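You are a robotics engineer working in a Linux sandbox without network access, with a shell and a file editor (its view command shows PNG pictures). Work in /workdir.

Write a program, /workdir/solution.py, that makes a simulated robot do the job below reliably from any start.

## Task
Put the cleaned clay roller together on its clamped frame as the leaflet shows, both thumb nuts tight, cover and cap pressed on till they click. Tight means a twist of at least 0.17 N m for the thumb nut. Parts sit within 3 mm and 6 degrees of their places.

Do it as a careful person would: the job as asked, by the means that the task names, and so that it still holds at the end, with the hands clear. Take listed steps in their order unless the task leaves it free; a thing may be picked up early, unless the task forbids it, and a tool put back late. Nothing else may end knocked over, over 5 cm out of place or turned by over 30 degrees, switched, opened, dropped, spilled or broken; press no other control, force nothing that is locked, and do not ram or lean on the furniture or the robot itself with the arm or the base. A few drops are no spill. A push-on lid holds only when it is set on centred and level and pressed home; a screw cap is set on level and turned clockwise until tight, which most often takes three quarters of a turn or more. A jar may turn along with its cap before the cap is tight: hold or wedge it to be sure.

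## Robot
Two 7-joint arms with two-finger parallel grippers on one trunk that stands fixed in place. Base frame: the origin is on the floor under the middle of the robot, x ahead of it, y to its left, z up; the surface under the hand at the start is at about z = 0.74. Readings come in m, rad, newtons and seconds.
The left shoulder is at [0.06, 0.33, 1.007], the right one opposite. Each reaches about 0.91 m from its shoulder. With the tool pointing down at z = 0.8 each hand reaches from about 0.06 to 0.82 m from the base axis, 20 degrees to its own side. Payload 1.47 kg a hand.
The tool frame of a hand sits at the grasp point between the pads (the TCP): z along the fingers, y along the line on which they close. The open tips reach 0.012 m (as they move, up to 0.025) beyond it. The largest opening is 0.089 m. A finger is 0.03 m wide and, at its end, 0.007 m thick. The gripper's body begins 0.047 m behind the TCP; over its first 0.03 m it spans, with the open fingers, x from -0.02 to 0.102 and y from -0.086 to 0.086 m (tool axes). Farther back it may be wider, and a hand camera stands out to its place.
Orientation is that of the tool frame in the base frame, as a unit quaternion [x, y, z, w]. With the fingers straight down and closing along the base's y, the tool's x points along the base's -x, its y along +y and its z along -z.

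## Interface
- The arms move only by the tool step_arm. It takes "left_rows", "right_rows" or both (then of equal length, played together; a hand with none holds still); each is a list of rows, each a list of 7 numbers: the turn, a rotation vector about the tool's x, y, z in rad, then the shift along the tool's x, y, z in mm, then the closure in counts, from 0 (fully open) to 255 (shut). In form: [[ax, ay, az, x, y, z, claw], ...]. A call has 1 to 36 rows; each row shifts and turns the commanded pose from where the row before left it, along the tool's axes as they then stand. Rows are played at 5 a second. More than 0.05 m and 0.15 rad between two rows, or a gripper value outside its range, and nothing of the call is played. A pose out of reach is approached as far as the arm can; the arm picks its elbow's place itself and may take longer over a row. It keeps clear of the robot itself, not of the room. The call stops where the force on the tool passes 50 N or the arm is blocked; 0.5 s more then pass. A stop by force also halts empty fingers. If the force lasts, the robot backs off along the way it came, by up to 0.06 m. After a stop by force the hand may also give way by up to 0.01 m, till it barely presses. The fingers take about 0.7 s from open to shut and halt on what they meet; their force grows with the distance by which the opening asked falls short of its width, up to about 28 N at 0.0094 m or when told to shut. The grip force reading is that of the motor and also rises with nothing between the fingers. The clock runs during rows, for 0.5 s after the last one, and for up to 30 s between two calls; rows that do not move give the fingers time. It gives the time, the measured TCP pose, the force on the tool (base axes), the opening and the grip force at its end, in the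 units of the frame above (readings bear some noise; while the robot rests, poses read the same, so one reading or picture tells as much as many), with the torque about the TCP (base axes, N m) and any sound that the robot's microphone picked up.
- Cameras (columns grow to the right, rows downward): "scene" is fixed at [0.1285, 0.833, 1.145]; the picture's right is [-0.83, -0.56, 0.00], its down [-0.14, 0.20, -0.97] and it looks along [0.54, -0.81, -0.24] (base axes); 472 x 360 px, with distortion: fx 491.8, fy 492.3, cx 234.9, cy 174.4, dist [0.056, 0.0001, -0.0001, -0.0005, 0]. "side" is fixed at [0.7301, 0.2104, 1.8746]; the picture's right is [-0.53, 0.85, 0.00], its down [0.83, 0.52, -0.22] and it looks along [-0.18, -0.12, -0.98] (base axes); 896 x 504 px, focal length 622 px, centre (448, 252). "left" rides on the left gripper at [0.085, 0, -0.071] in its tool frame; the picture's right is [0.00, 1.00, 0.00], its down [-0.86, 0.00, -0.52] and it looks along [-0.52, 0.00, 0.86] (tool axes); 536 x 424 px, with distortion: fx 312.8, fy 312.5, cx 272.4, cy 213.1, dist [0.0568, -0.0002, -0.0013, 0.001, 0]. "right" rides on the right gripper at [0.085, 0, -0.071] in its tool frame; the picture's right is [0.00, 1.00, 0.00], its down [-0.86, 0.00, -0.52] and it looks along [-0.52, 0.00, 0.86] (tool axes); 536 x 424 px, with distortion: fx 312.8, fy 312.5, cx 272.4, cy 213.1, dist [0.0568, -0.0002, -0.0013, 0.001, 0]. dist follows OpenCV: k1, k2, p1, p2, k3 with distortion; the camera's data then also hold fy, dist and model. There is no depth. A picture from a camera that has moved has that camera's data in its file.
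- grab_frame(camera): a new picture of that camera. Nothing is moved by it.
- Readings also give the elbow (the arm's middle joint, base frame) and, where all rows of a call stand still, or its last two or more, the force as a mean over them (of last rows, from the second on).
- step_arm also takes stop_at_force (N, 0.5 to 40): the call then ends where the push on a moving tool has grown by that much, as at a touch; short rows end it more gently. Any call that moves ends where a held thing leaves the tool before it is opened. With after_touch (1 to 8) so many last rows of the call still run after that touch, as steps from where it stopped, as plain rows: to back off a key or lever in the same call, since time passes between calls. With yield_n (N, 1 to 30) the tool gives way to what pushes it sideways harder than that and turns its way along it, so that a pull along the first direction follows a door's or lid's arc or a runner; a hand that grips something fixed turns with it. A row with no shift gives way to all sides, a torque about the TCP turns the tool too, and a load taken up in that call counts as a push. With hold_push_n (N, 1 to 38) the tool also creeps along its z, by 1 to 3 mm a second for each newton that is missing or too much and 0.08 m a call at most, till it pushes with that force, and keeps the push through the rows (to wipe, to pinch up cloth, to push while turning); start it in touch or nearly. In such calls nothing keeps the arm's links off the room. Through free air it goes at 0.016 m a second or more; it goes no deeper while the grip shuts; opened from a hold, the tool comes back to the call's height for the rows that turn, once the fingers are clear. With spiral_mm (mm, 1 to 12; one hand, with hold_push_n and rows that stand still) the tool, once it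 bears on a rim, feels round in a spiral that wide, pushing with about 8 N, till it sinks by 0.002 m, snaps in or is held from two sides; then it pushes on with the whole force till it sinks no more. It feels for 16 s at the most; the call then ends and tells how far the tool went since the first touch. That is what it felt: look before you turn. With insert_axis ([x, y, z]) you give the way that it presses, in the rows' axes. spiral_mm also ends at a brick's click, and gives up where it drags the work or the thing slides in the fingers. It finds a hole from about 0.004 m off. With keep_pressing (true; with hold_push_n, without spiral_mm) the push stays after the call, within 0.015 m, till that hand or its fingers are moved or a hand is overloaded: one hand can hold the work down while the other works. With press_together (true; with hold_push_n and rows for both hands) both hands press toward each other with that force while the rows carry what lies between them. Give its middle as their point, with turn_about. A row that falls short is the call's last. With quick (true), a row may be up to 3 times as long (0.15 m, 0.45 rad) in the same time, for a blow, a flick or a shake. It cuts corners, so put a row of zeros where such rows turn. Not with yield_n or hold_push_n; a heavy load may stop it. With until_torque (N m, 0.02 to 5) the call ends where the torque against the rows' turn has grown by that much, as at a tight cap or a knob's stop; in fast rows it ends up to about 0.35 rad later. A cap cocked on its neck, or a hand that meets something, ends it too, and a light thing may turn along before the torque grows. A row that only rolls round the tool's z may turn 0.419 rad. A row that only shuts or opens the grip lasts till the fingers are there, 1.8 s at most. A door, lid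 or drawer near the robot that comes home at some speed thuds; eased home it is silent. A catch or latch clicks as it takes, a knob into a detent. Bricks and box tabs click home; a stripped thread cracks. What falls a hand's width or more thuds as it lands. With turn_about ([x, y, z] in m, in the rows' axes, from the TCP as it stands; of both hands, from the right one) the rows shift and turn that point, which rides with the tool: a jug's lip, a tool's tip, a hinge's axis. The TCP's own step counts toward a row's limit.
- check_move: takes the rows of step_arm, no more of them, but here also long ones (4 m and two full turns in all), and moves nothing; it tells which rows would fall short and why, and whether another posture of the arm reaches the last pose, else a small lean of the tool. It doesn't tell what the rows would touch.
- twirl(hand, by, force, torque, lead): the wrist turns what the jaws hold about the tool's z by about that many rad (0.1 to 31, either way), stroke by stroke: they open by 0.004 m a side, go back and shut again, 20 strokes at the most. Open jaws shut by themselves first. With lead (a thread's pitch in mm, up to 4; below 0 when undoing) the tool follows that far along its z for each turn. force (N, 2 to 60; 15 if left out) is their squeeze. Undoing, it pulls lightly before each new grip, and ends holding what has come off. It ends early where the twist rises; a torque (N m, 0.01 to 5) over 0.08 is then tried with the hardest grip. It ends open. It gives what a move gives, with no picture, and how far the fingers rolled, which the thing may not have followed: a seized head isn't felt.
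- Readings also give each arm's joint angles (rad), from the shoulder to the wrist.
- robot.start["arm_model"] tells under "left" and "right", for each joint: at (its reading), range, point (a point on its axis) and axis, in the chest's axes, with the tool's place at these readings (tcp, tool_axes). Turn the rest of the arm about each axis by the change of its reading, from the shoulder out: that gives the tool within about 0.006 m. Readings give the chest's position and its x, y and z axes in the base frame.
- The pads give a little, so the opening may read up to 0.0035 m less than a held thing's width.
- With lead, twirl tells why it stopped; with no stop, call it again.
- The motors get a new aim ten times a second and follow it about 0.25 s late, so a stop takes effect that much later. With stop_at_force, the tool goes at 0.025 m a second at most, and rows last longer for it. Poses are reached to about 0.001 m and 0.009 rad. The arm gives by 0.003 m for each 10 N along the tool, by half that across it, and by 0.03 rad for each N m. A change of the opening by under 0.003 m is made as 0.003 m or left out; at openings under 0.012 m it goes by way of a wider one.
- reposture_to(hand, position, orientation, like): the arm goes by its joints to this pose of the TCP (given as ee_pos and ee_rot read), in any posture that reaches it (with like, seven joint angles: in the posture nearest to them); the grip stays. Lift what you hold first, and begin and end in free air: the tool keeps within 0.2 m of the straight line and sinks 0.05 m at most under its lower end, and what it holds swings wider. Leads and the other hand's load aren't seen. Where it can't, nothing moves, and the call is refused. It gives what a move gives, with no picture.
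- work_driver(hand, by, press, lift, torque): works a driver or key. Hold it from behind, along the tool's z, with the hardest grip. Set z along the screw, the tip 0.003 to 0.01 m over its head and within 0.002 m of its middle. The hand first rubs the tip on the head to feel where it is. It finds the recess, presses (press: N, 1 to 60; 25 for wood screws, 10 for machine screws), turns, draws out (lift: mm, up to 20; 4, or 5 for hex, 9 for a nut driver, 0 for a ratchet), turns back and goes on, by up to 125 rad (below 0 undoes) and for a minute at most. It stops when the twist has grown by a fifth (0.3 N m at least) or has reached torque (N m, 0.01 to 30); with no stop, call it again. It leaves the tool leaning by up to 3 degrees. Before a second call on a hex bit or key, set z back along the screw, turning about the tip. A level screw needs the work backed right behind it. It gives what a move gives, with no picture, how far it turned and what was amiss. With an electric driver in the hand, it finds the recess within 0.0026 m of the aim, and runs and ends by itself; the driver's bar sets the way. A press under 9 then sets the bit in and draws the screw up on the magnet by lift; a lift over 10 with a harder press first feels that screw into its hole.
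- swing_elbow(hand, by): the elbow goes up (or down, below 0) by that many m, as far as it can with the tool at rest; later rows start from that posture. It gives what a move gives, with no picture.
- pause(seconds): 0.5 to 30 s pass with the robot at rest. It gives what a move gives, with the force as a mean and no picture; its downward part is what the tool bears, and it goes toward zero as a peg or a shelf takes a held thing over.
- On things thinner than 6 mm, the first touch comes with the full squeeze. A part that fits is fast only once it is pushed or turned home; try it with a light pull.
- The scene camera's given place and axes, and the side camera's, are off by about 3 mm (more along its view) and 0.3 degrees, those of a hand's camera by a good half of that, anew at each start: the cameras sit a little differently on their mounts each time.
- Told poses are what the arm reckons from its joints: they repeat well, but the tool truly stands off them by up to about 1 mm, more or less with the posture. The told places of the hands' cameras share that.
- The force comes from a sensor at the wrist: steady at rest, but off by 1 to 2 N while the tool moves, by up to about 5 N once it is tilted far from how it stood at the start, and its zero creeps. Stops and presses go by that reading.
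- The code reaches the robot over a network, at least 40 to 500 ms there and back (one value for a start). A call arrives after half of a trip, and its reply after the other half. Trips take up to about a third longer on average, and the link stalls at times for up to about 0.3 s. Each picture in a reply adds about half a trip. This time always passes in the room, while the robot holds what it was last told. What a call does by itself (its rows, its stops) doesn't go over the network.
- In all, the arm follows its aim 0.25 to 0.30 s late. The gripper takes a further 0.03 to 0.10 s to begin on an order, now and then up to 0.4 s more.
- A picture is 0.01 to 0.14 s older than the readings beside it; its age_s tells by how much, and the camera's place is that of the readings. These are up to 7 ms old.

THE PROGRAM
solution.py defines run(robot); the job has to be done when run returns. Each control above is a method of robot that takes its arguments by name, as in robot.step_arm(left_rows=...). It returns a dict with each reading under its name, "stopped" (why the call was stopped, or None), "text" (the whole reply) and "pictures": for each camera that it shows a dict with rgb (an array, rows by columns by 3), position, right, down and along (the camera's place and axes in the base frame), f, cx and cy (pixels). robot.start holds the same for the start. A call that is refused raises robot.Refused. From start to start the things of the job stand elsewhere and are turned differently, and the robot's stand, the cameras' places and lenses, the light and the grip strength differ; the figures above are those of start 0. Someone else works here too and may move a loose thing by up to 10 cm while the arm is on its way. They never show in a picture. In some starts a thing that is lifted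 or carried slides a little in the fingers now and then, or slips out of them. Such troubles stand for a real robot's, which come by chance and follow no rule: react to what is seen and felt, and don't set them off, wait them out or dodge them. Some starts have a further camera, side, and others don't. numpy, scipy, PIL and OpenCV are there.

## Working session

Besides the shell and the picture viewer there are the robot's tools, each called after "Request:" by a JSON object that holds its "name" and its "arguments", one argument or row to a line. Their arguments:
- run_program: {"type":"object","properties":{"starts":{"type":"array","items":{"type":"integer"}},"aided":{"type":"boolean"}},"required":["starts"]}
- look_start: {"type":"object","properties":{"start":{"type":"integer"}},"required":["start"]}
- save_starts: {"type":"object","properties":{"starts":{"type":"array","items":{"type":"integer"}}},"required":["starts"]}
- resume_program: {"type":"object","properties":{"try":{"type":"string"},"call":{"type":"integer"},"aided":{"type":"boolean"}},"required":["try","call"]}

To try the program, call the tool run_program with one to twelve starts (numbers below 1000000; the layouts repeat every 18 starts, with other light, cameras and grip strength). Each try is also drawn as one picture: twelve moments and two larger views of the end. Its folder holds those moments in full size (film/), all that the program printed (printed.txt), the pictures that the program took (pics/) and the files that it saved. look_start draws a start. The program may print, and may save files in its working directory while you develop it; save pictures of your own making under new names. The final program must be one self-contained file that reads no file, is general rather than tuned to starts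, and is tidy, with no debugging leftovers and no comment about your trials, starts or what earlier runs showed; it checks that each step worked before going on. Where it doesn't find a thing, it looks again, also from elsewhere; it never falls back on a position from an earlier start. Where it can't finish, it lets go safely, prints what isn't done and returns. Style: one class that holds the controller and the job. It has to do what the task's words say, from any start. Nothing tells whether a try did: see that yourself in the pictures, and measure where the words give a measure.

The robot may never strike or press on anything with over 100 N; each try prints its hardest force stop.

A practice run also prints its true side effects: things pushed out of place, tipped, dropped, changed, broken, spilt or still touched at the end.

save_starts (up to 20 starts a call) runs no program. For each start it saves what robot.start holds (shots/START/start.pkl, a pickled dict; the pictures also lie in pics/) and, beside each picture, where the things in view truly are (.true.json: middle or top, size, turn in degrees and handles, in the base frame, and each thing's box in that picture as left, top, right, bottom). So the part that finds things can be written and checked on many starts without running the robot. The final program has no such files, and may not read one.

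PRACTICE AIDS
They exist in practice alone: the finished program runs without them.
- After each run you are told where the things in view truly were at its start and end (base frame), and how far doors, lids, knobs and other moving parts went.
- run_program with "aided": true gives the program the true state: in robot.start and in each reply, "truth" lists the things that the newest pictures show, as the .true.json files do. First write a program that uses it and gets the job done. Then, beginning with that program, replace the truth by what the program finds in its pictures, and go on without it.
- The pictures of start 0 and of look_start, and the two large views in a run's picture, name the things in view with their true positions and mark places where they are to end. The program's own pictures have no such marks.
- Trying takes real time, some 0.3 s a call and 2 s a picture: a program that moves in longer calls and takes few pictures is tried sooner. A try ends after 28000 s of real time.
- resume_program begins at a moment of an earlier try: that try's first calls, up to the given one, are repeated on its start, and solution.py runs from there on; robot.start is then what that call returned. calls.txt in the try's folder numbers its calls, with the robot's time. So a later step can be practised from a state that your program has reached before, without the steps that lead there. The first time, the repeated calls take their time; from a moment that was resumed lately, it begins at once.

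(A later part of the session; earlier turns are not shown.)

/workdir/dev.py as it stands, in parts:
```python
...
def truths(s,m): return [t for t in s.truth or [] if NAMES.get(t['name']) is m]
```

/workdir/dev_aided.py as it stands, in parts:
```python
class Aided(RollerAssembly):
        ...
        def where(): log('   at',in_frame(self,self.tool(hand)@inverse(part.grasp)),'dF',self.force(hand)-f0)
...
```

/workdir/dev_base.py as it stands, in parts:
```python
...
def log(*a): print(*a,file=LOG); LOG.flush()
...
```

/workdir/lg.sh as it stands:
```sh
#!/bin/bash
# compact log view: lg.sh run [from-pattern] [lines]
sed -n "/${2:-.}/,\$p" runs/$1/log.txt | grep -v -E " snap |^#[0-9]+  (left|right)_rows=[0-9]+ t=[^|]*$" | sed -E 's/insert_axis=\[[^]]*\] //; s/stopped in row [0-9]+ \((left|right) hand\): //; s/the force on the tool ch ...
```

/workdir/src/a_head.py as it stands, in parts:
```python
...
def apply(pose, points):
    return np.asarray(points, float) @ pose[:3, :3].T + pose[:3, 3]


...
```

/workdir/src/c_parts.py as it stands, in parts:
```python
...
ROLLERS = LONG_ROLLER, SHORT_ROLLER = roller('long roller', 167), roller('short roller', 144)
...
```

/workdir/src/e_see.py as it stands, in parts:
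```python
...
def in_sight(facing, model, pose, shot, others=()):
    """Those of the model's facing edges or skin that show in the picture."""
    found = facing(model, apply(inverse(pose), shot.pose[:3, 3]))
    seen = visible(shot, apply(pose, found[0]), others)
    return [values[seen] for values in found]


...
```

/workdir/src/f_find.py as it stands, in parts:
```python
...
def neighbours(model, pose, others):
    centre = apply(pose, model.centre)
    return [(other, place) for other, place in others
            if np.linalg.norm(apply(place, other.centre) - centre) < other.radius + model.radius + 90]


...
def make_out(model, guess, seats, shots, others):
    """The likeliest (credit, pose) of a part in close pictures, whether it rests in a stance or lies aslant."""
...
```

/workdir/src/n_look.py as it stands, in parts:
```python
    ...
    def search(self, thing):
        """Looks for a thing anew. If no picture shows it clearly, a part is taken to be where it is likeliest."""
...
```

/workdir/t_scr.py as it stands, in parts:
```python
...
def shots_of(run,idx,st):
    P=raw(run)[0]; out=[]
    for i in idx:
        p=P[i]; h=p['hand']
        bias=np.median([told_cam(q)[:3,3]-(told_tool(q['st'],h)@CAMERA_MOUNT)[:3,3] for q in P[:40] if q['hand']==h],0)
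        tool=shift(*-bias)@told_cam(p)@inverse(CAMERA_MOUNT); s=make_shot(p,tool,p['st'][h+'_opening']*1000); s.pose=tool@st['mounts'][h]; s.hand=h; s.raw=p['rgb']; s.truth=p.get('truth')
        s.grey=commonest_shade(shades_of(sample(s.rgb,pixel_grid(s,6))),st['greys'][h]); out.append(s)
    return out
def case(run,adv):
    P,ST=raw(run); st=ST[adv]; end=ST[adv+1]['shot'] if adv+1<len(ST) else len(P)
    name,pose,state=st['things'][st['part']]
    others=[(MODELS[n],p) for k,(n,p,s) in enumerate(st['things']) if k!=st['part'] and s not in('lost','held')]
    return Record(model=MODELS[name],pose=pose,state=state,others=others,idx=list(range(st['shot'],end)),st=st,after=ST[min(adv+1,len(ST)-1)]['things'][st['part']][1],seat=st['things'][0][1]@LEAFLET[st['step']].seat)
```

View /tmp/v.png

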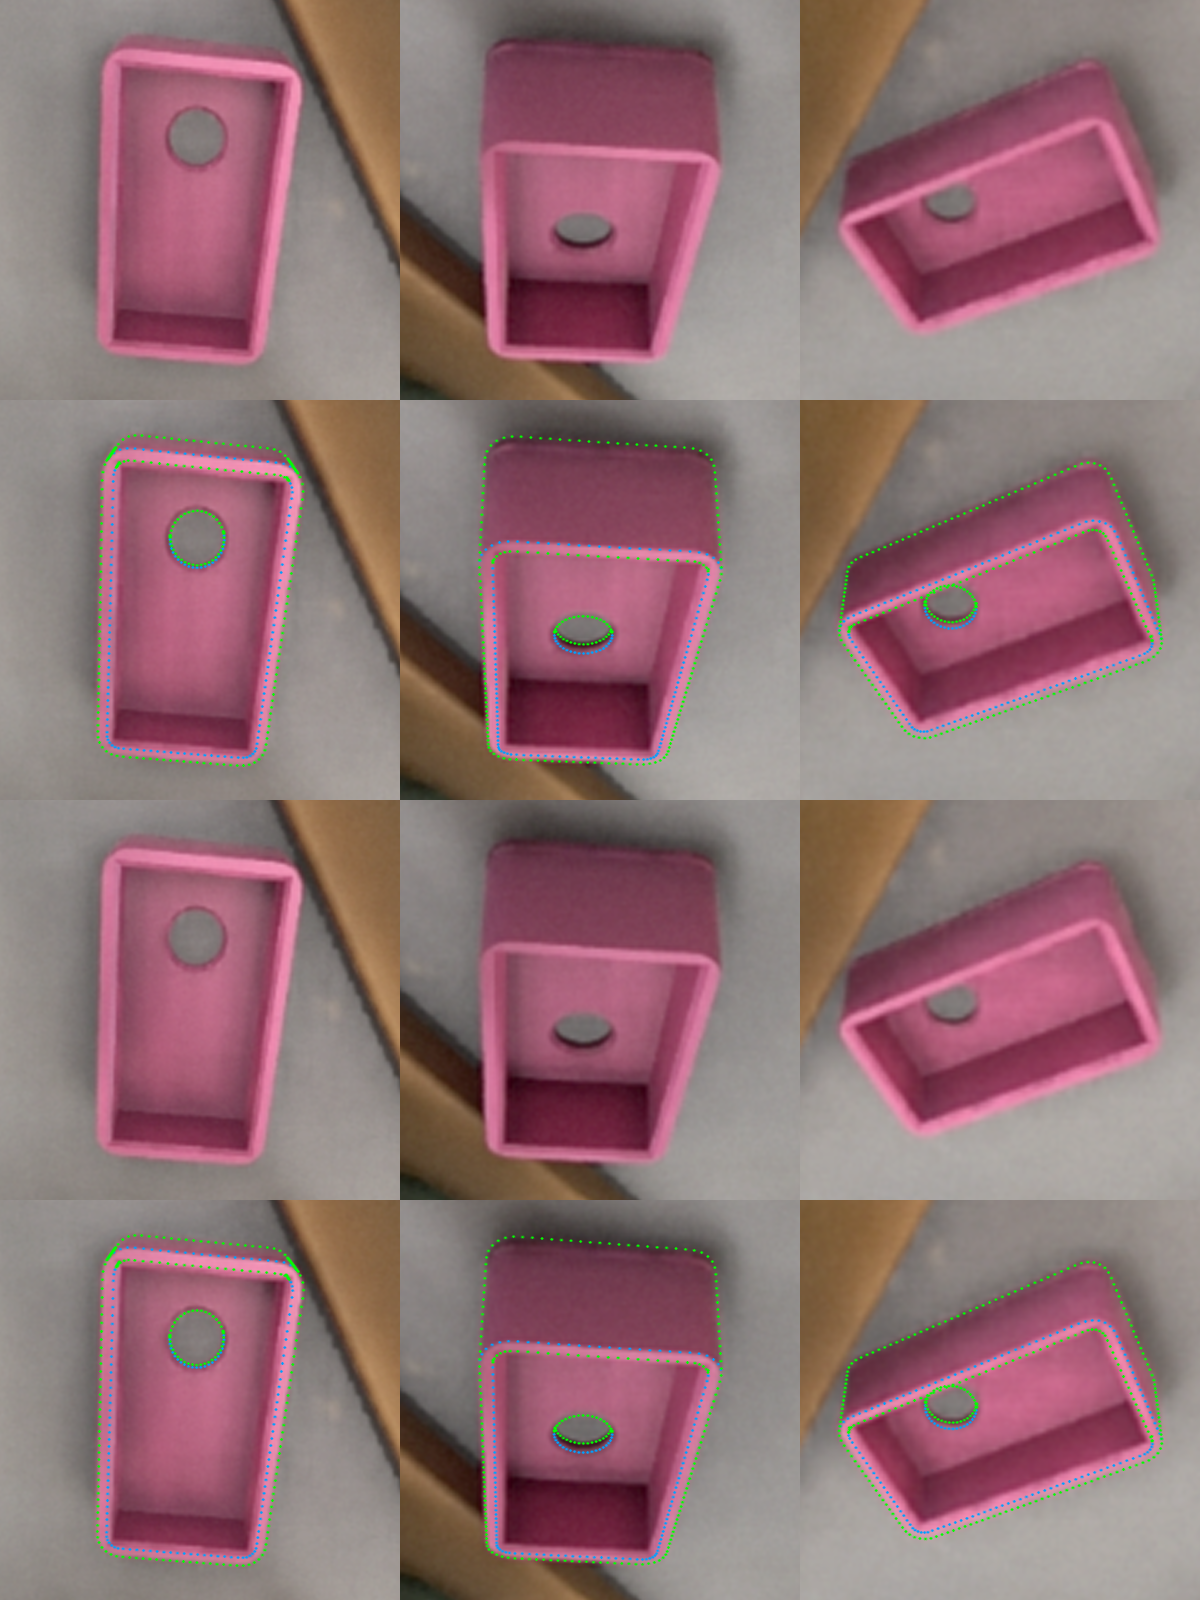

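```bash
cd /workdir && export OMP_NUM_THREADS=1; cat > mk_mo.py <<'E'
# mk_mo.py K: all hypotheses of make_out for every stored scrutiny with the part truly in view
import t_scr,re,glob
from t_scr import *
import dev
out=[]; n=0; LAST=[]
_b=dev.best_of
def spy(s):
    s=list(s); LAST[:]=s; return _b(s)
dev.best_of=spy
for run in sorted(os.path.basename(r) for r in glob.glob('runs/01[6-9]_*')):
    if not os.path.exists(f'runs/{run}/states.pkl'): continue
    L=open(f'runs/{run}/log.txt').read(); seen={}
    for adv,txt in re.findall(r' adv (\d+)(.*?)(?======|\Z)',L,re.S):
        m=re.search(r'scrutiny [a-z ]+\[([^]]*)\] ERR \[([^]]*)\]',txt)
        if not m or np.linalg.norm(np.array(m[2].split(),float))>25: continue
        adv=int(adv); c=case(run,adv); M=c.model
        if M in ROLLERS: continue
        key=(M.name,tuple(np.round(np.array(m[1].split(),float)/6)))
        if key in seen: continue
        seen[key]=1; n+=1
        if n%2!=int(sys.argv[1]): continue
        S=shots_of(run,c.idx[-3:],c.st); sc,P=make_out(M,c.after,[c.seat],S,c.others); H=list(LAST)
        t=min(truths(S[-1],M),key=lambda t:np.linalg.norm(np.array(t['centre'])*1000-apply(P,M.centre)),default=None)
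        if t is None: continue
        hs=[]
        for s_,p in H:
            near=neighbours(M,p,c.others); E=[in_sight(facing_edges,M,p,s,near) for s in S]
            hs.append((s_,p,sum(np.where(e[3],1,.5).sum() for e in E)))
        out.append(dict(run=run,adv=adv,model=M.name,truth=t,hyps=hs,idx=c.idx[-3:])); pickle.dump(out,open(f'mo{sys.argv[1]}.pkl','wb'))
E
nohup python3 mk_mo.py 0 > /tmp/mo0.log 2>&1 &
nohup python3 mk_mo.py 1 > /tmp/mo1.log 2>&1 &
./lg.sh 019_start53 "INJECT" 400 | grep -v -E "weigh|examine" | head -100
```

```text
 INJECT drop at [621.1 122.67 942.83]
#262 r17 t=633.8 [636.9 111.3 949.1] F [0.3, 0.2, -0.7] w 41.2 q [18, 30, 3, 79, -1, 71, 96] | heard: thud
 !! inspect_load it has slipped out
 !! carry it has slipped out
 !! install it has slipped out
===== 7 thumb nut lost t 643.1 adv 9 03:06
 found thumb nut [557.88 124.72 740. ] ERR [-0.11 -0.3 0. ] yaw 0.0 lean 0.1 true tilt 0 foot 0 12s
 scrutiny thumb nut certain [558.23 125.25 747.95] ERR [ 0.23 0.25 -0.05] yaw 0.0 lean 0.3 true tilt 0 foot 0 47s
===== 7 thumb nut certain t 681.2 adv 10 03:07
 plan left 3.4 final w 24.5 tilt [0, 0] yaw [-90, -90] tip [0. 0. 4.6] 0s
 !! pick the arm was stopped on its way
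===== 7 thumb nut certain t 713.2 adv 11 03:08
 plan left 3.4 final w 24.5 tilt [0, 0] yaw [90, -90] tip [-0. -0. 4.6] 0s
#290 r10 t=727.9 [555.9 126.2 854.4] F [-0.5, 0.2, -0.4] w 32.4 | stops so far: 1, the hardest at 50 N the force on the tool passed its limit at 50 N (the readings are from after the stop)
 !! pick the arm was stopped on its way
===== 7 thumb nut certain t 727.9 adv 12 03:08
 plan right 6.0 stop [ 467.5 -145.5 740. ] lean [0] w 24.5 tilt [0, 0] yaw [-180, -105] tip [-10. 0. 4.6] 1s
#291 r1 t=730.1 [ 430.1 -620.4 1061.3] F [-0.2, -0.2, -0.2] w 33.6 | stops so far: 1, the hardest at 50 N
#293 r24 t=736.5 [ 430.8 619.3 1060.9] F [0.0, -0.2, -0.7] w 32.9 q [-9, -2, -29, 103, -1, 78, 1] | stops so far: 1, the hardest at 50 N
#295 r36 t=745.1 [525.8 -17.1 870.8] F [0.0, 0.1, -0.6] w 33.6 q [17, 24, 19, 103, -9, 54, -105] | stops so far: 1, the hardest at 50 N
#296 r16 t=749.4 [547.9 125. 825.2] F [-0.3, -0.2, -0.3] w 33.6 q [28, 50, 23, 70, -19, 63, -127] | stops so far: 1, the hardest at 50 N
 recheck ERR [-0.05 0.5 -0.06] yaw 0.0 lean 0.3 true tilt 0 foot 0
#298 r8 saf=7 t=752.9 [547.8 125.2 794.4] F [-0.1, 0.3, -0.6] w 33.6 | stops so far: 1, the hardest at 50 N
 recheck ERR [-0.4 0.64 -0.05] yaw 0.0 lean 0.2 true tilt 0 foot 0
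#300 r4 t=757.1 [547.7 126.3 791.9] F [-0.1, 0.1, -0.1] w 33.6 | stops so far: 1, the hardest at 50 N
#301 r4 t=758.9 [547.6 125.5 790.7] F [-0.4, 0.7, -0.6] w 33.6 | stops so far: 1, the hardest at 50 N
#302 r4 t=760.8 [547.6 125.4 791.9] F [-0.4, 0.2, -0.4] w 33.6 | stops so far: 1, the hardest at 50 N
#303 r10 saf=7.0 t=763.8 [547.4 124.9 769.8] F [-0.2, -0.1, -0.4] w 33.6 | stops so far: 1, the hardest at 50 N
 lower left 0.3
#304 r4 t=765.6 [548.2 125.6 769.8] F [-0.2, 0.2, -0.3] w 33.6 | stops so far: 1, the hardest at 50 N
#305 r4 t=767.4 [547.3 125.5 769.1] F [-0.3, 0.1, -0.6] w 33.6 | stops so far: 1, the hardest at 50 N
#306 r1 t=768.8 [547.4 125.5 769. ] F [-0.3, 0.2, -0.2] w 24.8 | stops so far: 1, the hardest at 50 N
 fit thumb nut 0.75 d[ 0.92 -0.02 0.09] w[ 0. -0.23 -0. ]
 inhand ERR [ 0.87 0.73 -0.02] yaw 0.0 lean 0.4 true tilt 0 foot 0
#308 r10 t=772.5 [546.8 125.3 808.4] F [-0.3, 0.0, -0.8] w 24.8 | stops so far: 1, the hardest at 50 N
#310 r36 t=781.3 [499.6 -36.2 846.1] F [-0.1, 0.0, -0.4] w 24.8 q [36, 19, -2, 113, 1, 48, 14] | stops so far: 1, the hardest at 50 N
#311 r32 t=788.7 [ 465.5 -156.5 813.1] F [0.1, 0.2, -0.8] w 24.8 q [46, 10, -22, 134, 6, 37, 123] | stops so far: 1, the hardest at 50 N
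 fit thumb nut 0.89 d[-0.01 -0.05 0.25] w[ 0.02 0.41 -0.01]
 fit thumb nut 0.87 d[-0.03 -0.06 0.35] w[ 0.01 0.81 -0.01]
 inhand ERR [0.53 1.54 0.59] yaw 0.0 lean 0.4 true tilt 1 foot 44
#313 r5 t=791.5 [ 464.1 -156. 791.2] F [0.0, 0.1, -1.0] w 24.8 | stops so far: 1, the hardest at 50 N
#314 r4 t=793.3 [ 464.7 -157. 791.3] F [0.0, 0.1, -0.5] w 24.8 | stops so far: 1, the hardest at 50 N
#315 r4 t=795.1 [ 464.2 -155.9 789.9] F [0.3, 0.3, -0.8] w 24.8 | stops so far: 1, the hardest at 50 N
#316 r4 t=796.9 [ 465. -157.3 790.8] F [0.1, 0.3, -0.9] w 24.8 | stops so far: 1, the hardest at 50 N
#317 r11 saf=4 t=799.7 [ 464.5 -155.8 768.6] F [0.0, 0.1, -1.0] w 24.8 | stops so far: 1, the hardest at 50 N TOUCH
 lower left 2.8
#318 r1 t=801.1 [ 464.5 -155.8 768.6] F [-0.3, 0.2, -0.6] w 35.2 | stops so far: 1, the hardest at 50 N
#319 r9 t=803.9 [ 465. -156.7 803.7] F [-0.2, 0.2, -0.3] w 35.2 | stops so far: 1, the hardest at 50 N
===== 7 thumb nut seen t 803.9 adv 13 03:10
 plan left 0.4 final w 24.5 tilt [0, 0] yaw [-165, -90] tip [0. 0. 4.6] 0s
#320 r1 t=805.1 [ 430.9 619.1 1060.9] F [0.1, -0.3, -0.6] w 32.9 | stops so far: 1, the hardest at 50 N
#322 r21 t=810.8 [ 429.6 -618.6 1061.6] F [-0.3, 0.5, -0.6] w 35.2 q [32, -6, -67, 104, -5, 78, 5] | stops so far: 1, the hardest at 50 N
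#323 reposture_to t=813.4 [ 429.7 -620.3 1060. ] F [-0.2, 0.0, -0.2] w 35.2 q [-30, -2, -8, 104, -1, 78, 0] | stops so far: 1, the hardest at 50 N
#325 r36 t=822.1 [462.5 -40. 856.5] F [0.5, -0.3, -0.3] w 32.9 q [35, 22, 8, 107, -4, 51, -97] | stops so far: 1, the hardest at 50 N
#326 r13 t=825.7 [ 468. -144.6 824. ] F [0.4, -0.3, -0.7] w 32.9 q [41, 39, 11, 86, -8, 56, -111] | stops so far: 1, the hardest at 50 N
 recheck ERR [-0.36 0.4 -0. ] yaw 0.0 lean 0.2 true tilt 0 foot 0
#328 r8 saf=7 t=829.3 [ 467.2 -145.9 793.8] F [0.3, -0.1, -0.9] w 32.9 | stops so far: 1, the hardest at 50 N
 recheck ERR [-0.13 0.51 0.02] yaw 0.0 lean 0.2 true tilt 0 foot 0
#330 r4 t=831.9 [ 466.7 -145.1 791.8] F [0.1, -0.2, -0.7] w 32.9 | stops so far: 1, the hardest at 50 N
#331 r10 saf=7.0 t=834.8 [ 466.6 -145.2 769.7] F [0.2, -0.4, -1.0] w 32.9 | stops so far: 1, the hardest at 50 N
 lower left 0.2
#332 r1 t=836.2 [ 466.7 -145.3 769.9] F [0.2, -0.5, -0.8] w 24.8 | stops so far: 1, the hardest at 50 N
 fit thumb nut 0.83 d[ 0.23 -0.06 0.05] w[ 0.02 0.1 -0. ]
 inhand ERR [-0.34 -0.03 -0.18] yaw 0.0 lean 0.4 true tilt 0 foot 0
#334 r10 t=839.9 [ 466.7 -145.4 809. ] F [0.3, -0.2, -1.5] w 24.8 | stops so far: 1, the hardest at 50 N
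#336 r23 t=846.0 [656. 98.2 957.1] F [0.2, -0.5, -1.0] w 24.8 q [25, 35, -6, 69, 3, 75, -70] | stops so far: 1, the hardest at 50 N
 fit thumb nut 0.83 d[-0.03 0.01 0.02] w[ 0.02 0. -0. ]
 fit thumb nut 0.80 d[-0.06 -0. 0.11] w[0.01 0.87 0. ]
 inhand ERR [ 0.2 -0.42 0.56] yaw 0.0 lean 0.1 true tilt 0 foot 187
 fit frame 0.67 d[0.44 1.03 0.04] w[ 0.01 -0.02 -0.05]
#338 r5 t=848.9 [658.4 98.8 939.1] F [0.2, -0.2, -1.2] w 24.8 | stops so far: 1, the hardest at 50 N
#339 r9 saf=7.0 t=851.0 [658.1 97.4 928.3] F [-2.3, -1.2, 0.6] w 24.4 | stops so far: 1, the hardest at 50 N TOUCH
 lower left 8.5
#340 r10 hold_push_n=6 t=854.0 [658.1 97.5 928.3] F [-4.9, -0.1, 5.5] w 24.4 | stops so far: 1, the hardest at 50 N
#341 twirl by=31 force=20 torque=0.24 lead=1.25 t=916.0 [658.2 98.1 925.3] F [0.1, -0.3, -0.5] w 37.5 q [3, 39, 28, 73, -18, 72, -149] | stops so far: 1, the hardest at 50 N fingers rolled: 17.279 strokes: 7
#342 twirl by=31 force=20 torque=0.24 lead=1.25 t=976.6 [658.2 98. 921.6] F [0.3, -0.2, -0.5] w 37.5 q [-1, 41, 33, 73, -22, 72, -158] | stops so far: 1, the hardest at 50 N fingers rolled: 15.882 strokes: 6
#343 twirl by=31 force=20 torque=0.24 lead=1.25 t=1011.3 [658.1 98. 920.8] F [0.4, -0.4, -0.6] w 37.3 q [15, 37, 10, 74, -6, 70, -26] | stops so far: 1, the hardest at 50 N fingers rolled: 4.503 strokes: 4 stopped: the twist at the wrist rose to the torque ask
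#344 r1 t=1013.0 [658.2 98. 920.8] F [0.4, -0.3, -0.5] w 34.0 | stops so far: 1, the hardest at 50 N
#345 r9 t=1015.8 [658.5 97.5 955.6] F [0.3, -0.2, -0.8] w 34.0 | stops so far: 1, the hardest at 50 N
 fit thumb nut 0.69 d[-0.58 -0.53 0.17] w[ 0.4 -0.03 -0. ]
 fit thumb nut 0.67 d[ 0.63 -1.99 -0.86] w[ 0.09 -0.12 0. ]
 fit thumb nut 0.29 d[-0.72 0.21 0.29] w[-0.05 -0.08 0. ]
 fit thumb nut 0.19 d[ 0.28 -1.55 -0.46] w[0.15 0.18 0. ]
 seated True [-0.6 0.44 0.17] [ -4.45 12.67 150.4 ] yaw 164.6 lean 0.4 ERR [-0.33 0.49 -0.64] yaw 0.0 lean 0.4 true tilt 0 foot 151
===== 8 thumb nut seen t 1015.8 adv 14 03:15
 plan left 0.4 final w 24.5 tilt [0, 0] yaw [-90, -90] tip [0. 0. 4.6] 0s
#347 r1 t=1017.9 [658.5 97.6 955.6] F [0.4, -0.2, -0.7] w 34.0 | stops so far: 1, the hardest at 50 N
#349 r17 t=1022.8 [455.6 255.9 824.2] F [0.5, -0.3, -0.4] w 34.0 q [-1, 1, 11, 142, 0, 37, -79] | stops so far: 1, the hardest at 50 N
 recheck ERR [ 0.17 -0.15 -0. ] yaw 0.0 lean 0.1 true tilt 0 foot 0
#351 r8 saf=7 t=1026.4 [457.2 255.5 794.1] F [0.4, -0.5, -0.5] w 34.0 | stops so far: 1, the hardest at 50 N
 recheck ERR [ 0.25 -0.12 0.01] yaw 0.0 lean 0.1 true tilt 0 foot 0
#353 r4 t=1028.9 [456.9 256.7 792.1] F [0.5, -0.4, -0.5] w 34.0 | stops so far: 1, the hardest at 50 N
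#354 r4 t=1030.7 [458.1 255.3 791.1] F [0.4, -0.3, -0.5] w 34.0 | stops so far: 1, the hardest at 50 N
#355 r4 t=1032.5 [456.9 255.7 791.5] F [0.6, -0.3, -0.4] w 34.0 | stops so far: 1, the hardest at 50 N
#356 r4 t=1034.3 [457.9 256.2 791.7] F [0.4, -0.4, -0.5] w 34.0 | stops so far: 1, the hardest at 50 N
#357 r10 saf=7.0 t=1037.3 [457.3 256.3 769.2] F [0.5, -0.4, -0.3] w 34.0 | stops so far: 1, the hardest at 50 N
 lower left -0.3
#358 r4 t=1039.1 [457.5 256. 770. ] F [0.4, -0.2, -0.6] w 34.0 | stops so far: 1, the hardest at 50 N
#359 r1 t=1040.5 [457.4 256. 769.9] F [0.3, -0.4, -0.5] w 24.8 | stops so far: 1, the hardest at 50 N
 fit thumb nut 0.84 d[-0.03 0.01 0.06] w[0. 0.54 0. ]
```

```bash
cd /workdir; ls -la; cat /tmp/mo0.log | tail -5; cat /tmp/mo1.log | tail -5; ps aux | grep -c mk_mo; wc -l src/*
```

```text
total 3440
drwxr-xr-x 10 agent agent    4096 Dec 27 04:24 .
drwxr-xr-x 22 root  root     4096 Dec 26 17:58 ..
-rw-r--r--  1 agent agent    2664 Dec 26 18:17 base0.py
-rw-r--r--  1 agent agent     249 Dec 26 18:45 build.py
-rw-r--r--  1 agent agent    1500 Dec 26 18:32 calib1.py
-rw-r--r--  1 agent agent    1523 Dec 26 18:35 calib2.pkl
-rw-r--r--  1 agent agent    3384 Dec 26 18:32 calib2.py
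-rw-r--r--  1 agent agent     932 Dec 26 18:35 calib3.py
-rw-r--r--  1 agent agent    1329 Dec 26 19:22 colstat.py
-rw-r--r--  1 agent agent     943 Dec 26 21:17 colstat2.py
-rw-r--r--  1 agent agent    3267 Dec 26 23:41 dev.py
-rw-r--r--  1 agent agent    5377 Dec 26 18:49 dev_aided.py
-rw-r--r--  1 agent agent    2737 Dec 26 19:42 dev_base.py
-rw-r--r--  1 agent agent      39 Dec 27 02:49 dev_cfg.py
-rw-r--r--  1 agent agent    5944 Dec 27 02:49 dev_log.py
-rw-r--r--  1 agent agent     468 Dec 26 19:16 dev_survey.py
-rw-r--r--  1 agent agent    3913 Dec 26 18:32 dimfit.py
-rw-r--r--  1 agent agent     435 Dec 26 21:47 ed.py
-rw-r--r--  1 agent agent     373 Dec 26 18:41 fitleaf.py
-rw-r--r--  1 agent agent    3234 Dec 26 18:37 fitparts.py
-rw-r--r--  1 agent agent    2310 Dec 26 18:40 fitparts2.py
-rw-r--r--  1 agent agent    5279 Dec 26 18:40 frames.json
-rw-r--r--  1 agent agent    1781 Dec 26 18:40 frames.py
-rw-r--r--  1 agent agent    2496 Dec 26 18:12 geo.py
-rwxr-xr-x  1 agent agent     461 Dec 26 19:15 lg.sh
-rw-r--r--  1 agent agent   14081 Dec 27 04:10 ly.pkl
-rw-r--r--  1 agent agent    1761 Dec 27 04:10 mk_ly.py
-rw-r--r--  1 agent agent    1501 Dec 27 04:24 mk_mo.py
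-rw-r--r--  1 agent agent    1534 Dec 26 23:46 mkcases.py
-rw-r--r--  1 agent agent    4975 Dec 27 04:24 mo0.pkl
-rw-r--r--  1 agent agent    7377 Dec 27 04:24 mo1.pkl
-rw-r--r--  1 agent agent    1048 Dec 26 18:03 mont.py
drwxr-xr-x  2 agent agent    4096 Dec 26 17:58 pics
-rw-r--r--  1 agent agent    1956 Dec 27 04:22 plantest.py
drwxr-xr-x 66 agent agent    4096 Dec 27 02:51 runs
-rw-r--r--  1 agent agent 3088597 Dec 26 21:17 shades.pkl
drwxr-xr-x 26 agent agent    4096 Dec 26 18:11 shots
-rw-r--r--  1 agent agent     725 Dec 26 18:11 shots.py
-rw-r--r--  1 agent agent    1022 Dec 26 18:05 show.py
-rwxr-xr-x  1 agent agent     815 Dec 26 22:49 sm.sh
-rw-r--r--  1 agent agent  106846 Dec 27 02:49 solution.py
drwxr-xr-x  2 agent agent    4096 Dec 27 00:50 src
drwxr-xr-x  2 agent agent    4096 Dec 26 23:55 src_bak016
drwxr-xr-x  2 agent agent    4096 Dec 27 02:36 src_bak018
drwxr-xr-x  2 agent agent    4096 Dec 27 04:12 src_bak019
drwxr-xr-x  3 agent agent    4096 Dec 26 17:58 start0
-rw-r--r--  1 agent agent    1551 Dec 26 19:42 surveys.py
-rw-r--r--  1 agent agent     331 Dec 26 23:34 t_cal.py
-rw-r--r--  1 agent agent    3454 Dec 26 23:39 t_cal2.py
-rw-r--r--  1 agent agent     631 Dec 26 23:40 t_cal3.py
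-rw-r--r--  1 agent agent    1154 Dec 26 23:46 t_fit.py
-rw-r--r--  1 agent agent    1127 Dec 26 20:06 t_flip.py
-rw-r--r--  1 agent agent    1240 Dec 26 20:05 t_flip2.py
-rw-r--r--  1 agent agent    1239 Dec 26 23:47 t_fr.py
-rw-r--r--  1 agent agent     707 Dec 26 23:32 t_hand.py
-rw-r--r--  1 agent agent    1202 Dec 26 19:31 t_loc.py
-rw-r--r--  1 agent agent    1121 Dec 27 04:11 t_ly.py
-rw-r--r--  1 agent agent    1201 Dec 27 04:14 t_ly2.py
-rw-r--r--  1 agent agent     779 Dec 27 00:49 t_mo.py
-rw-r--r--  1 agent agent     967 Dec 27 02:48 t_rc.py
-rw-r--r--  1 agent agent    1526 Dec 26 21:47 t_re.py
-rw-r--r--  1 agent agent    1114 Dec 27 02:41 t_rec.py
-rw-r--r--  1 agent agent    1335 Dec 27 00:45 t_scr.py
-rw-r--r--  1 agent agent     736 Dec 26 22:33 t_slide.py
-rw-r--r--  1 agent agent     872 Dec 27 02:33 t_slips.py
-rw-r--r--  1 agent agent     979 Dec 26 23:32 t_sp.py
-rw-r--r--  1 agent agent    1934 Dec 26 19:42 t_stock.py
-rw-r--r--  1 agent agent    1340 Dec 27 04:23 t_sw.py
-rw-r--r--  1 agent agent    1398 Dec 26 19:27 t_sweep.py
-rw-r--r--  1 agent agent     272 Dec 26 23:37 t_v1.py
-rw-r--r--  1 agent agent     672 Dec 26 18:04 truth_all.py
-rw-r--r--  1 agent agent     773 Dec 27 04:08 v_adv.py
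3
   107 src/a_head.py
   109 src/b_solid.py
    97 src/c_parts.py
   201 src/d_hand.py
   212 src/e_see.py
   394 src/f_find.py
   194 src/m_move.py
   190 src/n_look.py
   136 src/o_plan.py
   235 src/p_handle.py
    75 src/q_job.py
  1950 total
```

```bash
cd /workdir; cat src/a_head.py src/b_solid.py src/c_parts.py
```

```text
"""Assembles the clay roller on its clamped frame, in the order of the leaflet.

The hand cameras find each part by fitting a model of its edges to their pictures.
Grasps and paths are planned against these models and the arms' reach, and every
part is set in by feel and checked before the next one is fetched.

Lengths are in mm, angles in degrees unless named otherwise, poses are 4 x 4 matrices.
"""
import contextlib
import functools
import itertools
import re

import cv2
import numpy as np
from scipy.optimize import least_squares
from scipy.spatial.transform import Rotation

X, Y, Z = np.eye(3)


class Record:
    """A bundle of named values."""

    def __init__(self, **values):
        vars(self).update(values)


# ---------------------------------------------------------------- poses

def shift(x=0.0, y=0.0, z=0.0):
    pose = np.eye(4)
    pose[:3, 3] = x, y, z
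    return pose


def turn(axis, degrees):
    pose = np.eye(4)
    pose[:3, :3] = cv2.Rodrigues(np.radians(degrees) * np.asarray(axis, float))[0]
    return pose


def inverse(pose):
    result = np.eye(4)
    result[:3, :3] = pose[:3, :3].T
    result[:3, 3] = -pose[:3, :3].T @ pose[:3, 3]
    return result


def apply(pose, points):
    return np.asarray(points, float) @ pose[:3, :3].T + pose[:3, 3]


def unit(vectors):
    vectors = np.asarray(vectors, float)
    return vectors / np.maximum(np.linalg.norm(vectors, axis=-1, keepdims=True), 1e-12)


def nudged(pose, twist, centre):
    """The pose turned about centre by twist[3:] (degrees) and shifted by twist[:3]."""
    return shift(*(centre + twist[:3])) @ turn(twist[3:], 1) @ shift(*-centre) @ pose


def spin_between(a, b):
    """Rotation vector (rad, in the axes of a) that turns pose a into pose b."""
    return Rotation.from_matrix(a[:3, :3].T @ b[:3, :3]).as_rotvec()


def angle_between(a, b):
    return np.degrees(np.linalg.norm(spin_between(a, b)))


def distance(a, b):
    return np.linalg.norm(a[:3, 3] - b[:3, 3])


def apart(model, a, b):
    """How far the model's centre moves from one pose to the other."""
    return np.linalg.norm(apply(a, model.centre) - apply(b, model.centre))


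def blend(a, b, share):
    pose = a @ turn(spin_between(a, b), np.degrees(share))
    pose[:3, 3] = a[:3, 3] + share * (b[:3, 3] - a[:3, 3])
    return pose


def heading(pose):
    return np.degrees(np.arctan2(pose[1, 0], pose[0, 0]))


def lean(pose):
    return np.degrees(np.arccos(np.clip(pose[2, 2], -1, 1)))


def roll_of(pose):
    """How far a thing on its side has rolled about its z axis from where its x axis is level."""
    return np.degrees(np.arctan2(pose[2, 0], pose[2, 1])) if abs(pose[2, 2]) < 0.97 else 0.0


def wrapped(degrees, period=360):
    return (degrees + period / 2) % period - period / 2


def downward(yaw=0.0, pitch=0.0):
    """Tool axes with the fingers down, then pitched away from the camera and turned by yaw."""
    return turn(Z, yaw) @ turn(Y, 180 - pitch)


# ---------------------------------------------------------------- solid models

def ring(corners, start=0.0):
    angles = np.radians(start) + np.arange(corners) * 2 * np.pi / corners
    return np.c_[np.cos(angles), np.sin(angles)]


def oblong(length, width, radius=0.0):
    """Outline of a rectangle with rounded corners."""
    arc = ring(24)[:7 if radius else 1] * radius
    points = []
    for quarter, (sx, sy) in enumerate(((1, 1), (-1, 1), (-1, -1), (1, -1))):
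        centre = sx * (length / 2 - radius), sy * (width / 2 - radius)
        points += list(arc @ turn(Z, 90 * quarter)[:2, :2].T + centre)
    return np.array(points)


def solid(outline, profile, colour=None, at=(0, 0)):
    """An outline stacked along z by a profile of (scale, z); without a colour it is a hole."""
    outline = np.asarray(outline, float)
    dense = np.concatenate([np.linspace(a, b, 40, endpoint=False)
                            for a, b in zip(outline, np.roll(outline, -1, 0))])
    angles = np.linspace(-np.pi, np.pi, 1441)
    radii = np.interp(angles, np.arctan2(dense[:, 1], dense[:, 0]), np.hypot(*dense.T),
                      period=2 * np.pi)
    return Record(outline=outline, profile=np.array(profile, float), colour=colour,
                  at=np.array(at, float), radii=radii)


def turned(profile, colour=None, at=(0, 0)):
    return solid(ring(40), profile, colour, at)


def slab(outline, bottom, top, colour=None, at=(0, 0)):
    return solid(outline, [(1, bottom), (1, top)], colour, at)


def within(body, points):
    scale, height = body.profile.T
    result = (points[:, 2] > height[0]) & (points[:, 2] < height[-1])
    x, y = (points[result, :2] - body.at).T
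    rim = body.radii[np.rint((np.arctan2(y, x) + np.pi) * 720 / np.pi).astype(int)]
    result[result] = np.hypot(x, y) < rim * np.interp(points[result, 2], height, scale)
    return result


def inside(solids, points):
    flat = points.reshape(-1, 3)
    filled = np.zeros(len(flat), bool)
    for body in solids:
        if body.colour:
            filled |= within(body, flat)
    for body in solids:
        if not body.colour:
            filled[filled] = ~within(body, flat[filled])
    return filled.reshape(points.shape[:-1])


def edges_of(body, spacing):
    """Rows of (point, direction, normal on one side, normal on the other) along all edges."""
    rings = np.array([np.c_[body.outline * scale + body.at, np.full(len(body.outline), z)]
                      for scale, z in body.profile])
    along = np.roll(rings, -1, 1) - rings
    rise = np.diff(rings + along / 2, axis=0)
    faces = unit(np.cross(along[:-1] + along[1:], rise)) * (1 if body.colour else -1)
    caps = np.tile(Z, (1, len(body.outline), 1))
    stacked = np.concatenate([-caps, faces, caps])
    level = np.stack([rings, along, stacked[:-1], stacked[1:]], -2).reshape(-1, 4, 3)
    upright = np.stack([rings[:-1], np.diff(rings, axis=0), np.roll(faces, 1, 1), faces], -2)
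    lines = np.concatenate([level, upright.reshape(-1, 4, 3)])
    lengths = np.linalg.norm(lines[:, 1], axis=1)
    counts = np.ceil(lengths / spacing).astype(int)
    rows = np.repeat(lines, counts, axis=0)
    rows[:, 0] += rows[:, 1] * np.concatenate([(np.arange(n) + 0.5) / n for n in counts if n])[:, None]
    rows[:, 1] = unit(rows[:, 1])
    return rows


def thinned(points, spacing):
    return points[np.unique(np.floor(points / spacing), axis=0, return_index=True)[1]]


def build(solids, name, colour, symmetry, spacing=1.5, twins=(0,), stances=((0, 0),), bands=(), weight=0.0):
    """A model: its edges, and a skin of surface points with their normals and colours. It repeats
    every symmetry degrees (0 if it is round), and looks much the same at the headings in twins.
    A weight (N) is given where it can swing the part between the pads."""
    edges = np.concatenate([edges_of(body, spacing) for body in solids])
    outward = unit(edges[:, 2] + edges[:, 3])
    edges = edges[~inside(solids, edges[:, 0] + 0.3 * outward)
                  & inside(solids, edges[:, 0] - 0.3 * outward)]
    low, high = edges[:, 0].min(0), edges[:, 0].max(0)
    axes = [np.linspace(a + 0.4, b - 0.4, int((b - a) / spacing) + 2) for a, b in zip(low, high)]
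    grid = np.stack(np.meshgrid(*axes, indexing='ij'), -1).reshape(-1, 3)
    grid = grid[inside(solids, grid)]
    around = np.concatenate([np.eye(3), -np.eye(3)])
    bare = ~inside(solids, grid[:, None] + spacing * around)
    skin, normals = grid[bare.any(1)], unit(bare[bare.any(1)] @ around)
    colours = np.empty(len(skin), object)
    for body in solids:
        if body.colour:
            colours[within(body, skin)] = body.colour
    sharp = np.sum(edges[:, 2] * edges[:, 3], 1) < 0.85
    cloud = thinned(np.concatenate([edges[:, 0], skin]), spacing)
    return Record(solids=solids, name=name, colour=colour, symmetry=symmetry, twins=twins, stances=stances,
                  bands=bands, edges=edges, sharp=sharp, skin=skin, normals=normals, colours=colours,
                  cloud=cloud, coarse=thinned(cloud, 6), low=low, high=high, weight=weight, balance=grid.mean(0),
                  centre=(low + high) / 2, radius=np.linalg.norm(high - low) / 2)


# ---------------------------------------------------------------- the parts

TABLE = 740.0
FRONT, BACK = (51.1, -12.5), (51.1, 12.5)
RODS = (-58.2, -13.0), (-4.1, 13.0)
SQUARE = oblong(1, 1)


def cheek_outline():
    wide, narrow = oblong(152, 65.7, 7), oblong(152, 53.6, 7)
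    taper = np.array([(28.6, 32.85), (15.8, 26.8)])
    return np.concatenate([wide[:7], taper, narrow[7:21], taper[::-1] * (1, -1), wide[21:]])


def teeth_outline():
    tooth = np.array([(9.7, -1.5), (14.3, -0.6), (14.3, 0.6), (9.7, 1.5)])
    return np.concatenate([tooth @ turn(Z, 30 * k)[:2, :2].T for k in range(12)])


def hole(radius, bottom, top, at=(0, 0)):
    return turned([(radius, bottom), (radius, top)], None, at)


def band(width, bottom, top, spins=None, at=(0, 0)):
    """A stretch of a part that the pads can hold; spins lists the headings, if not all will do."""
    return Record(width=width, bottom=bottom, top=top, spins=spins, at=at)


def roller(name, length):
    return build([turned([(3.5, 0), (5, 2), (5, 15), (10.4, 15), (11, 15.6), (11, 113.4), (10.4, 114), (5, 114),
                          (5, 125)], 'steel'),
                  solid(SQUARE, [(7, 125), (7, length - 4), (3.6, length)], 'steel')],
                 name, 'steel', 90, 2.0, stances=[LYING], bands=[band(22, 96, 114), band(22, 52, 84)], weight=2.8)


# A stance is a tilt and the heading of the side that the part is tipped onto.
UPRIGHT, LYING, INVERTED = (0, 0), (90, 0), (180, 0)

FRAME = build([slab(oblong(240, 119.5), 0.3, 11.3, 'wood'), slab(cheek_outline(), 11.3, 29.5, 'green')]
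              + [hole(8, 18, 29.5, at) for at in (FRONT, BACK)]
              + [turned([(4, 29.5), (4, 162), (2.5, 165.5)], 'steel', at) for at in RODS]
              + [slab(oblong(34, 20), 11.3, 33.5, 'black', (u, 0)) for u in (-88.5, 88.5)]
              + [solid(ring(6, 30), [(6.1, 33.5), (6.1, 38.2)], 'steel', (u, 0)) for u in (-92, 92)],
              'frame', 'green', 360, 2.5, twins=(0, 180))
BOARD = build([slab(oblong(195, 159.4), 0.3, 20.3, 'wood')], 'parts board', 'wood', 180, 3.5)
SHEET = build([slab(oblong(422, 304), -2, 0, 'paper', (0, 152))], 'leaflet', 'paper', 360, 5.0)
BUSH = build([turned([(7.1, 0), (7.1, 9.4), (9.55, 9.4), (9.55, 17)], 'brass'), hole(5.8, 0, 17)],
             'bush', 'brass', 0, stances=[UPRIGHT, INVERTED, (75, 0), LYING],
             bands=[band(19, 9.4, 17), band(14.2, 0, 9.4)])
ROLLERS = LONG_ROLLER, SHORT_ROLLER = roller('long roller', 167), roller('short roller', 144)
TUBE = build([turned([(7.8, 0), (7.8, 108.6)], 'black'), hole(4.5, 0, 108.6)], 'spacer tube', 'black', 0, 2.0,
             stances=[UPRIGHT, LYING], bands=[band(15.6, 87, 108.6)])
PLATE = build([slab(cheek_outline(), 0.4, 11.2, 'green')]
              + [hole(5.7, 0.4, 11.2, at) for at in (FRONT, BACK)] + [hole(4.6, 0.4, 11.2, at) for at in RODS],
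              'side plate', 'green', 360, 2.0, twins=(0, 180),
              bands=[band(width, 0, 12, (0, 180), (u, 0)) for width, u in ((54, -3), (54, -40), (66, 48))])
NUT = build([turned([(7.7, 0), (7.7, 5.2), (12.1, 5.2), (12.1, 16)], 'brass'), hole(4.9, 0, 16)],
            'thumb nut', 'brass', 0, stances=[UPRIGHT, INVERTED, LYING, (50, 0)], bands=[band(24.5, 5.2, 16)])
GEAR = build([slab(teeth_outline(), 0, 6.3, 'ivory'), turned([(9, 6.3), (9, 15.8)], 'ivory'),
              slab(7.7 * SQUARE, 0, 15.8)], 'gear', 'ivory', 90, twins=(0, 30, 60),
             stances=[UPRIGHT, INVERTED, (119, 0)], bands=[band(18, 7, 16), band(28.4, 0, 6.3)])
COVER = build([slab(oblong(37, 62, 5), 0, 20.6, 'pink'), slab(oblong(33, 58, 3), 0, 18.4),
               hole(5.8, 18.3, 20.6, (0, -12.6))], 'cover', 'pink', 360, twins=(0, 180),
              stances=[UPRIGHT, INVERTED, (90, 90), (90, 270), LYING, (90, 180)],
              bands=[band(37, 7, 21, (90, 270)), band(62, 7, 21, (0, 180))])
CRANK = build([turned([(9.55, 0), (9.55, 9)], 'steel'), slab(oblong(63, 10), 0, 4.8, 'steel', (31.5, 0)),
               turned([(7.9, 4.8), (8.9, 7.5), (8.9, 38.5), (6, 42.8)], 'brown', (54, 0)), slab(8.2 * SQUARE, 0, 9)],
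              'crank', 'brown', 360, stances=[UPRIGHT, LYING, (90, 180)],
              bands=[band(19, 0, 9, (0, 180)), band(17.8, 12, 38, at=(54, 0))])
CAP = build([turned([(8.9, 0), (8.9, 13.7), (6, 16.8)], 'black'), hole(5.5, 0, 14)],
            'cap', 'black', 0, stances=[UPRIGHT, INVERTED, LYING], bands=[band(18, 2, 14)])

# Where parts stand on the parts board, in its axes or in those turned by a half turn.
SLOTS = {LONG_ROLLER: [(64.7, 50, 6)], SHORT_ROLLER: [(-2.2, 50, 6)], TUBE: [(-69.6, 50, 21), (-69.6, -50, 21)],
         BUSH: [(64.7, -50, 10.9), (-2.2, -50, 10.9)]}


def step(model, at, height, entry, yaw=0.0, fixing=None):
    """A part's seat on the frame, how far above it the part first engages, and what makes it fast.
    That sets how far the fingers may be skew to the part's axis."""
    return Record(model=model, seat=shift(*at, height) @ turn(Z, yaw), entry=entry, fixing=fixing,
                  skew={'thread': 0, 'click': 16}.get(fixing, 90))


LEAFLET = [step(BUSH, BACK, 21.5, 9, fixing='push'), step(BUSH, FRONT, 21.5, 9, fixing='push'),
           step(LONG_ROLLER, FRONT, 23, 15), step(SHORT_ROLLER, BACK, 23, 165, yaw=15),
           step(TUBE, RODS[1], 30, 136), step(TUBE, RODS[0], 30, 136),
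           step(PLATE, (0, 0), 138.5, 51),
           step(NUT, RODS[1], 151, 15, fixing='thread'), step(NUT, RODS[0], 151, 15, fixing='thread'),
           step(GEAR, FRONT, 151, 39), step(GEAR, BACK, 151, 16, yaw=15),
           step(COVER, (FRONT[0], 0), 151, 39, fixing='click'),
           step(CRANK, FRONT, 172, 18),
           step(CAP, FRONT, 181, 9, fixing='click')]
UNSCREWED = 8.0  # how far above its seat a thumb nut meets the thread
THREAD_TURNS = 25.0  # a thumb nut that gets tight in fewer radians is not down on the plate
```

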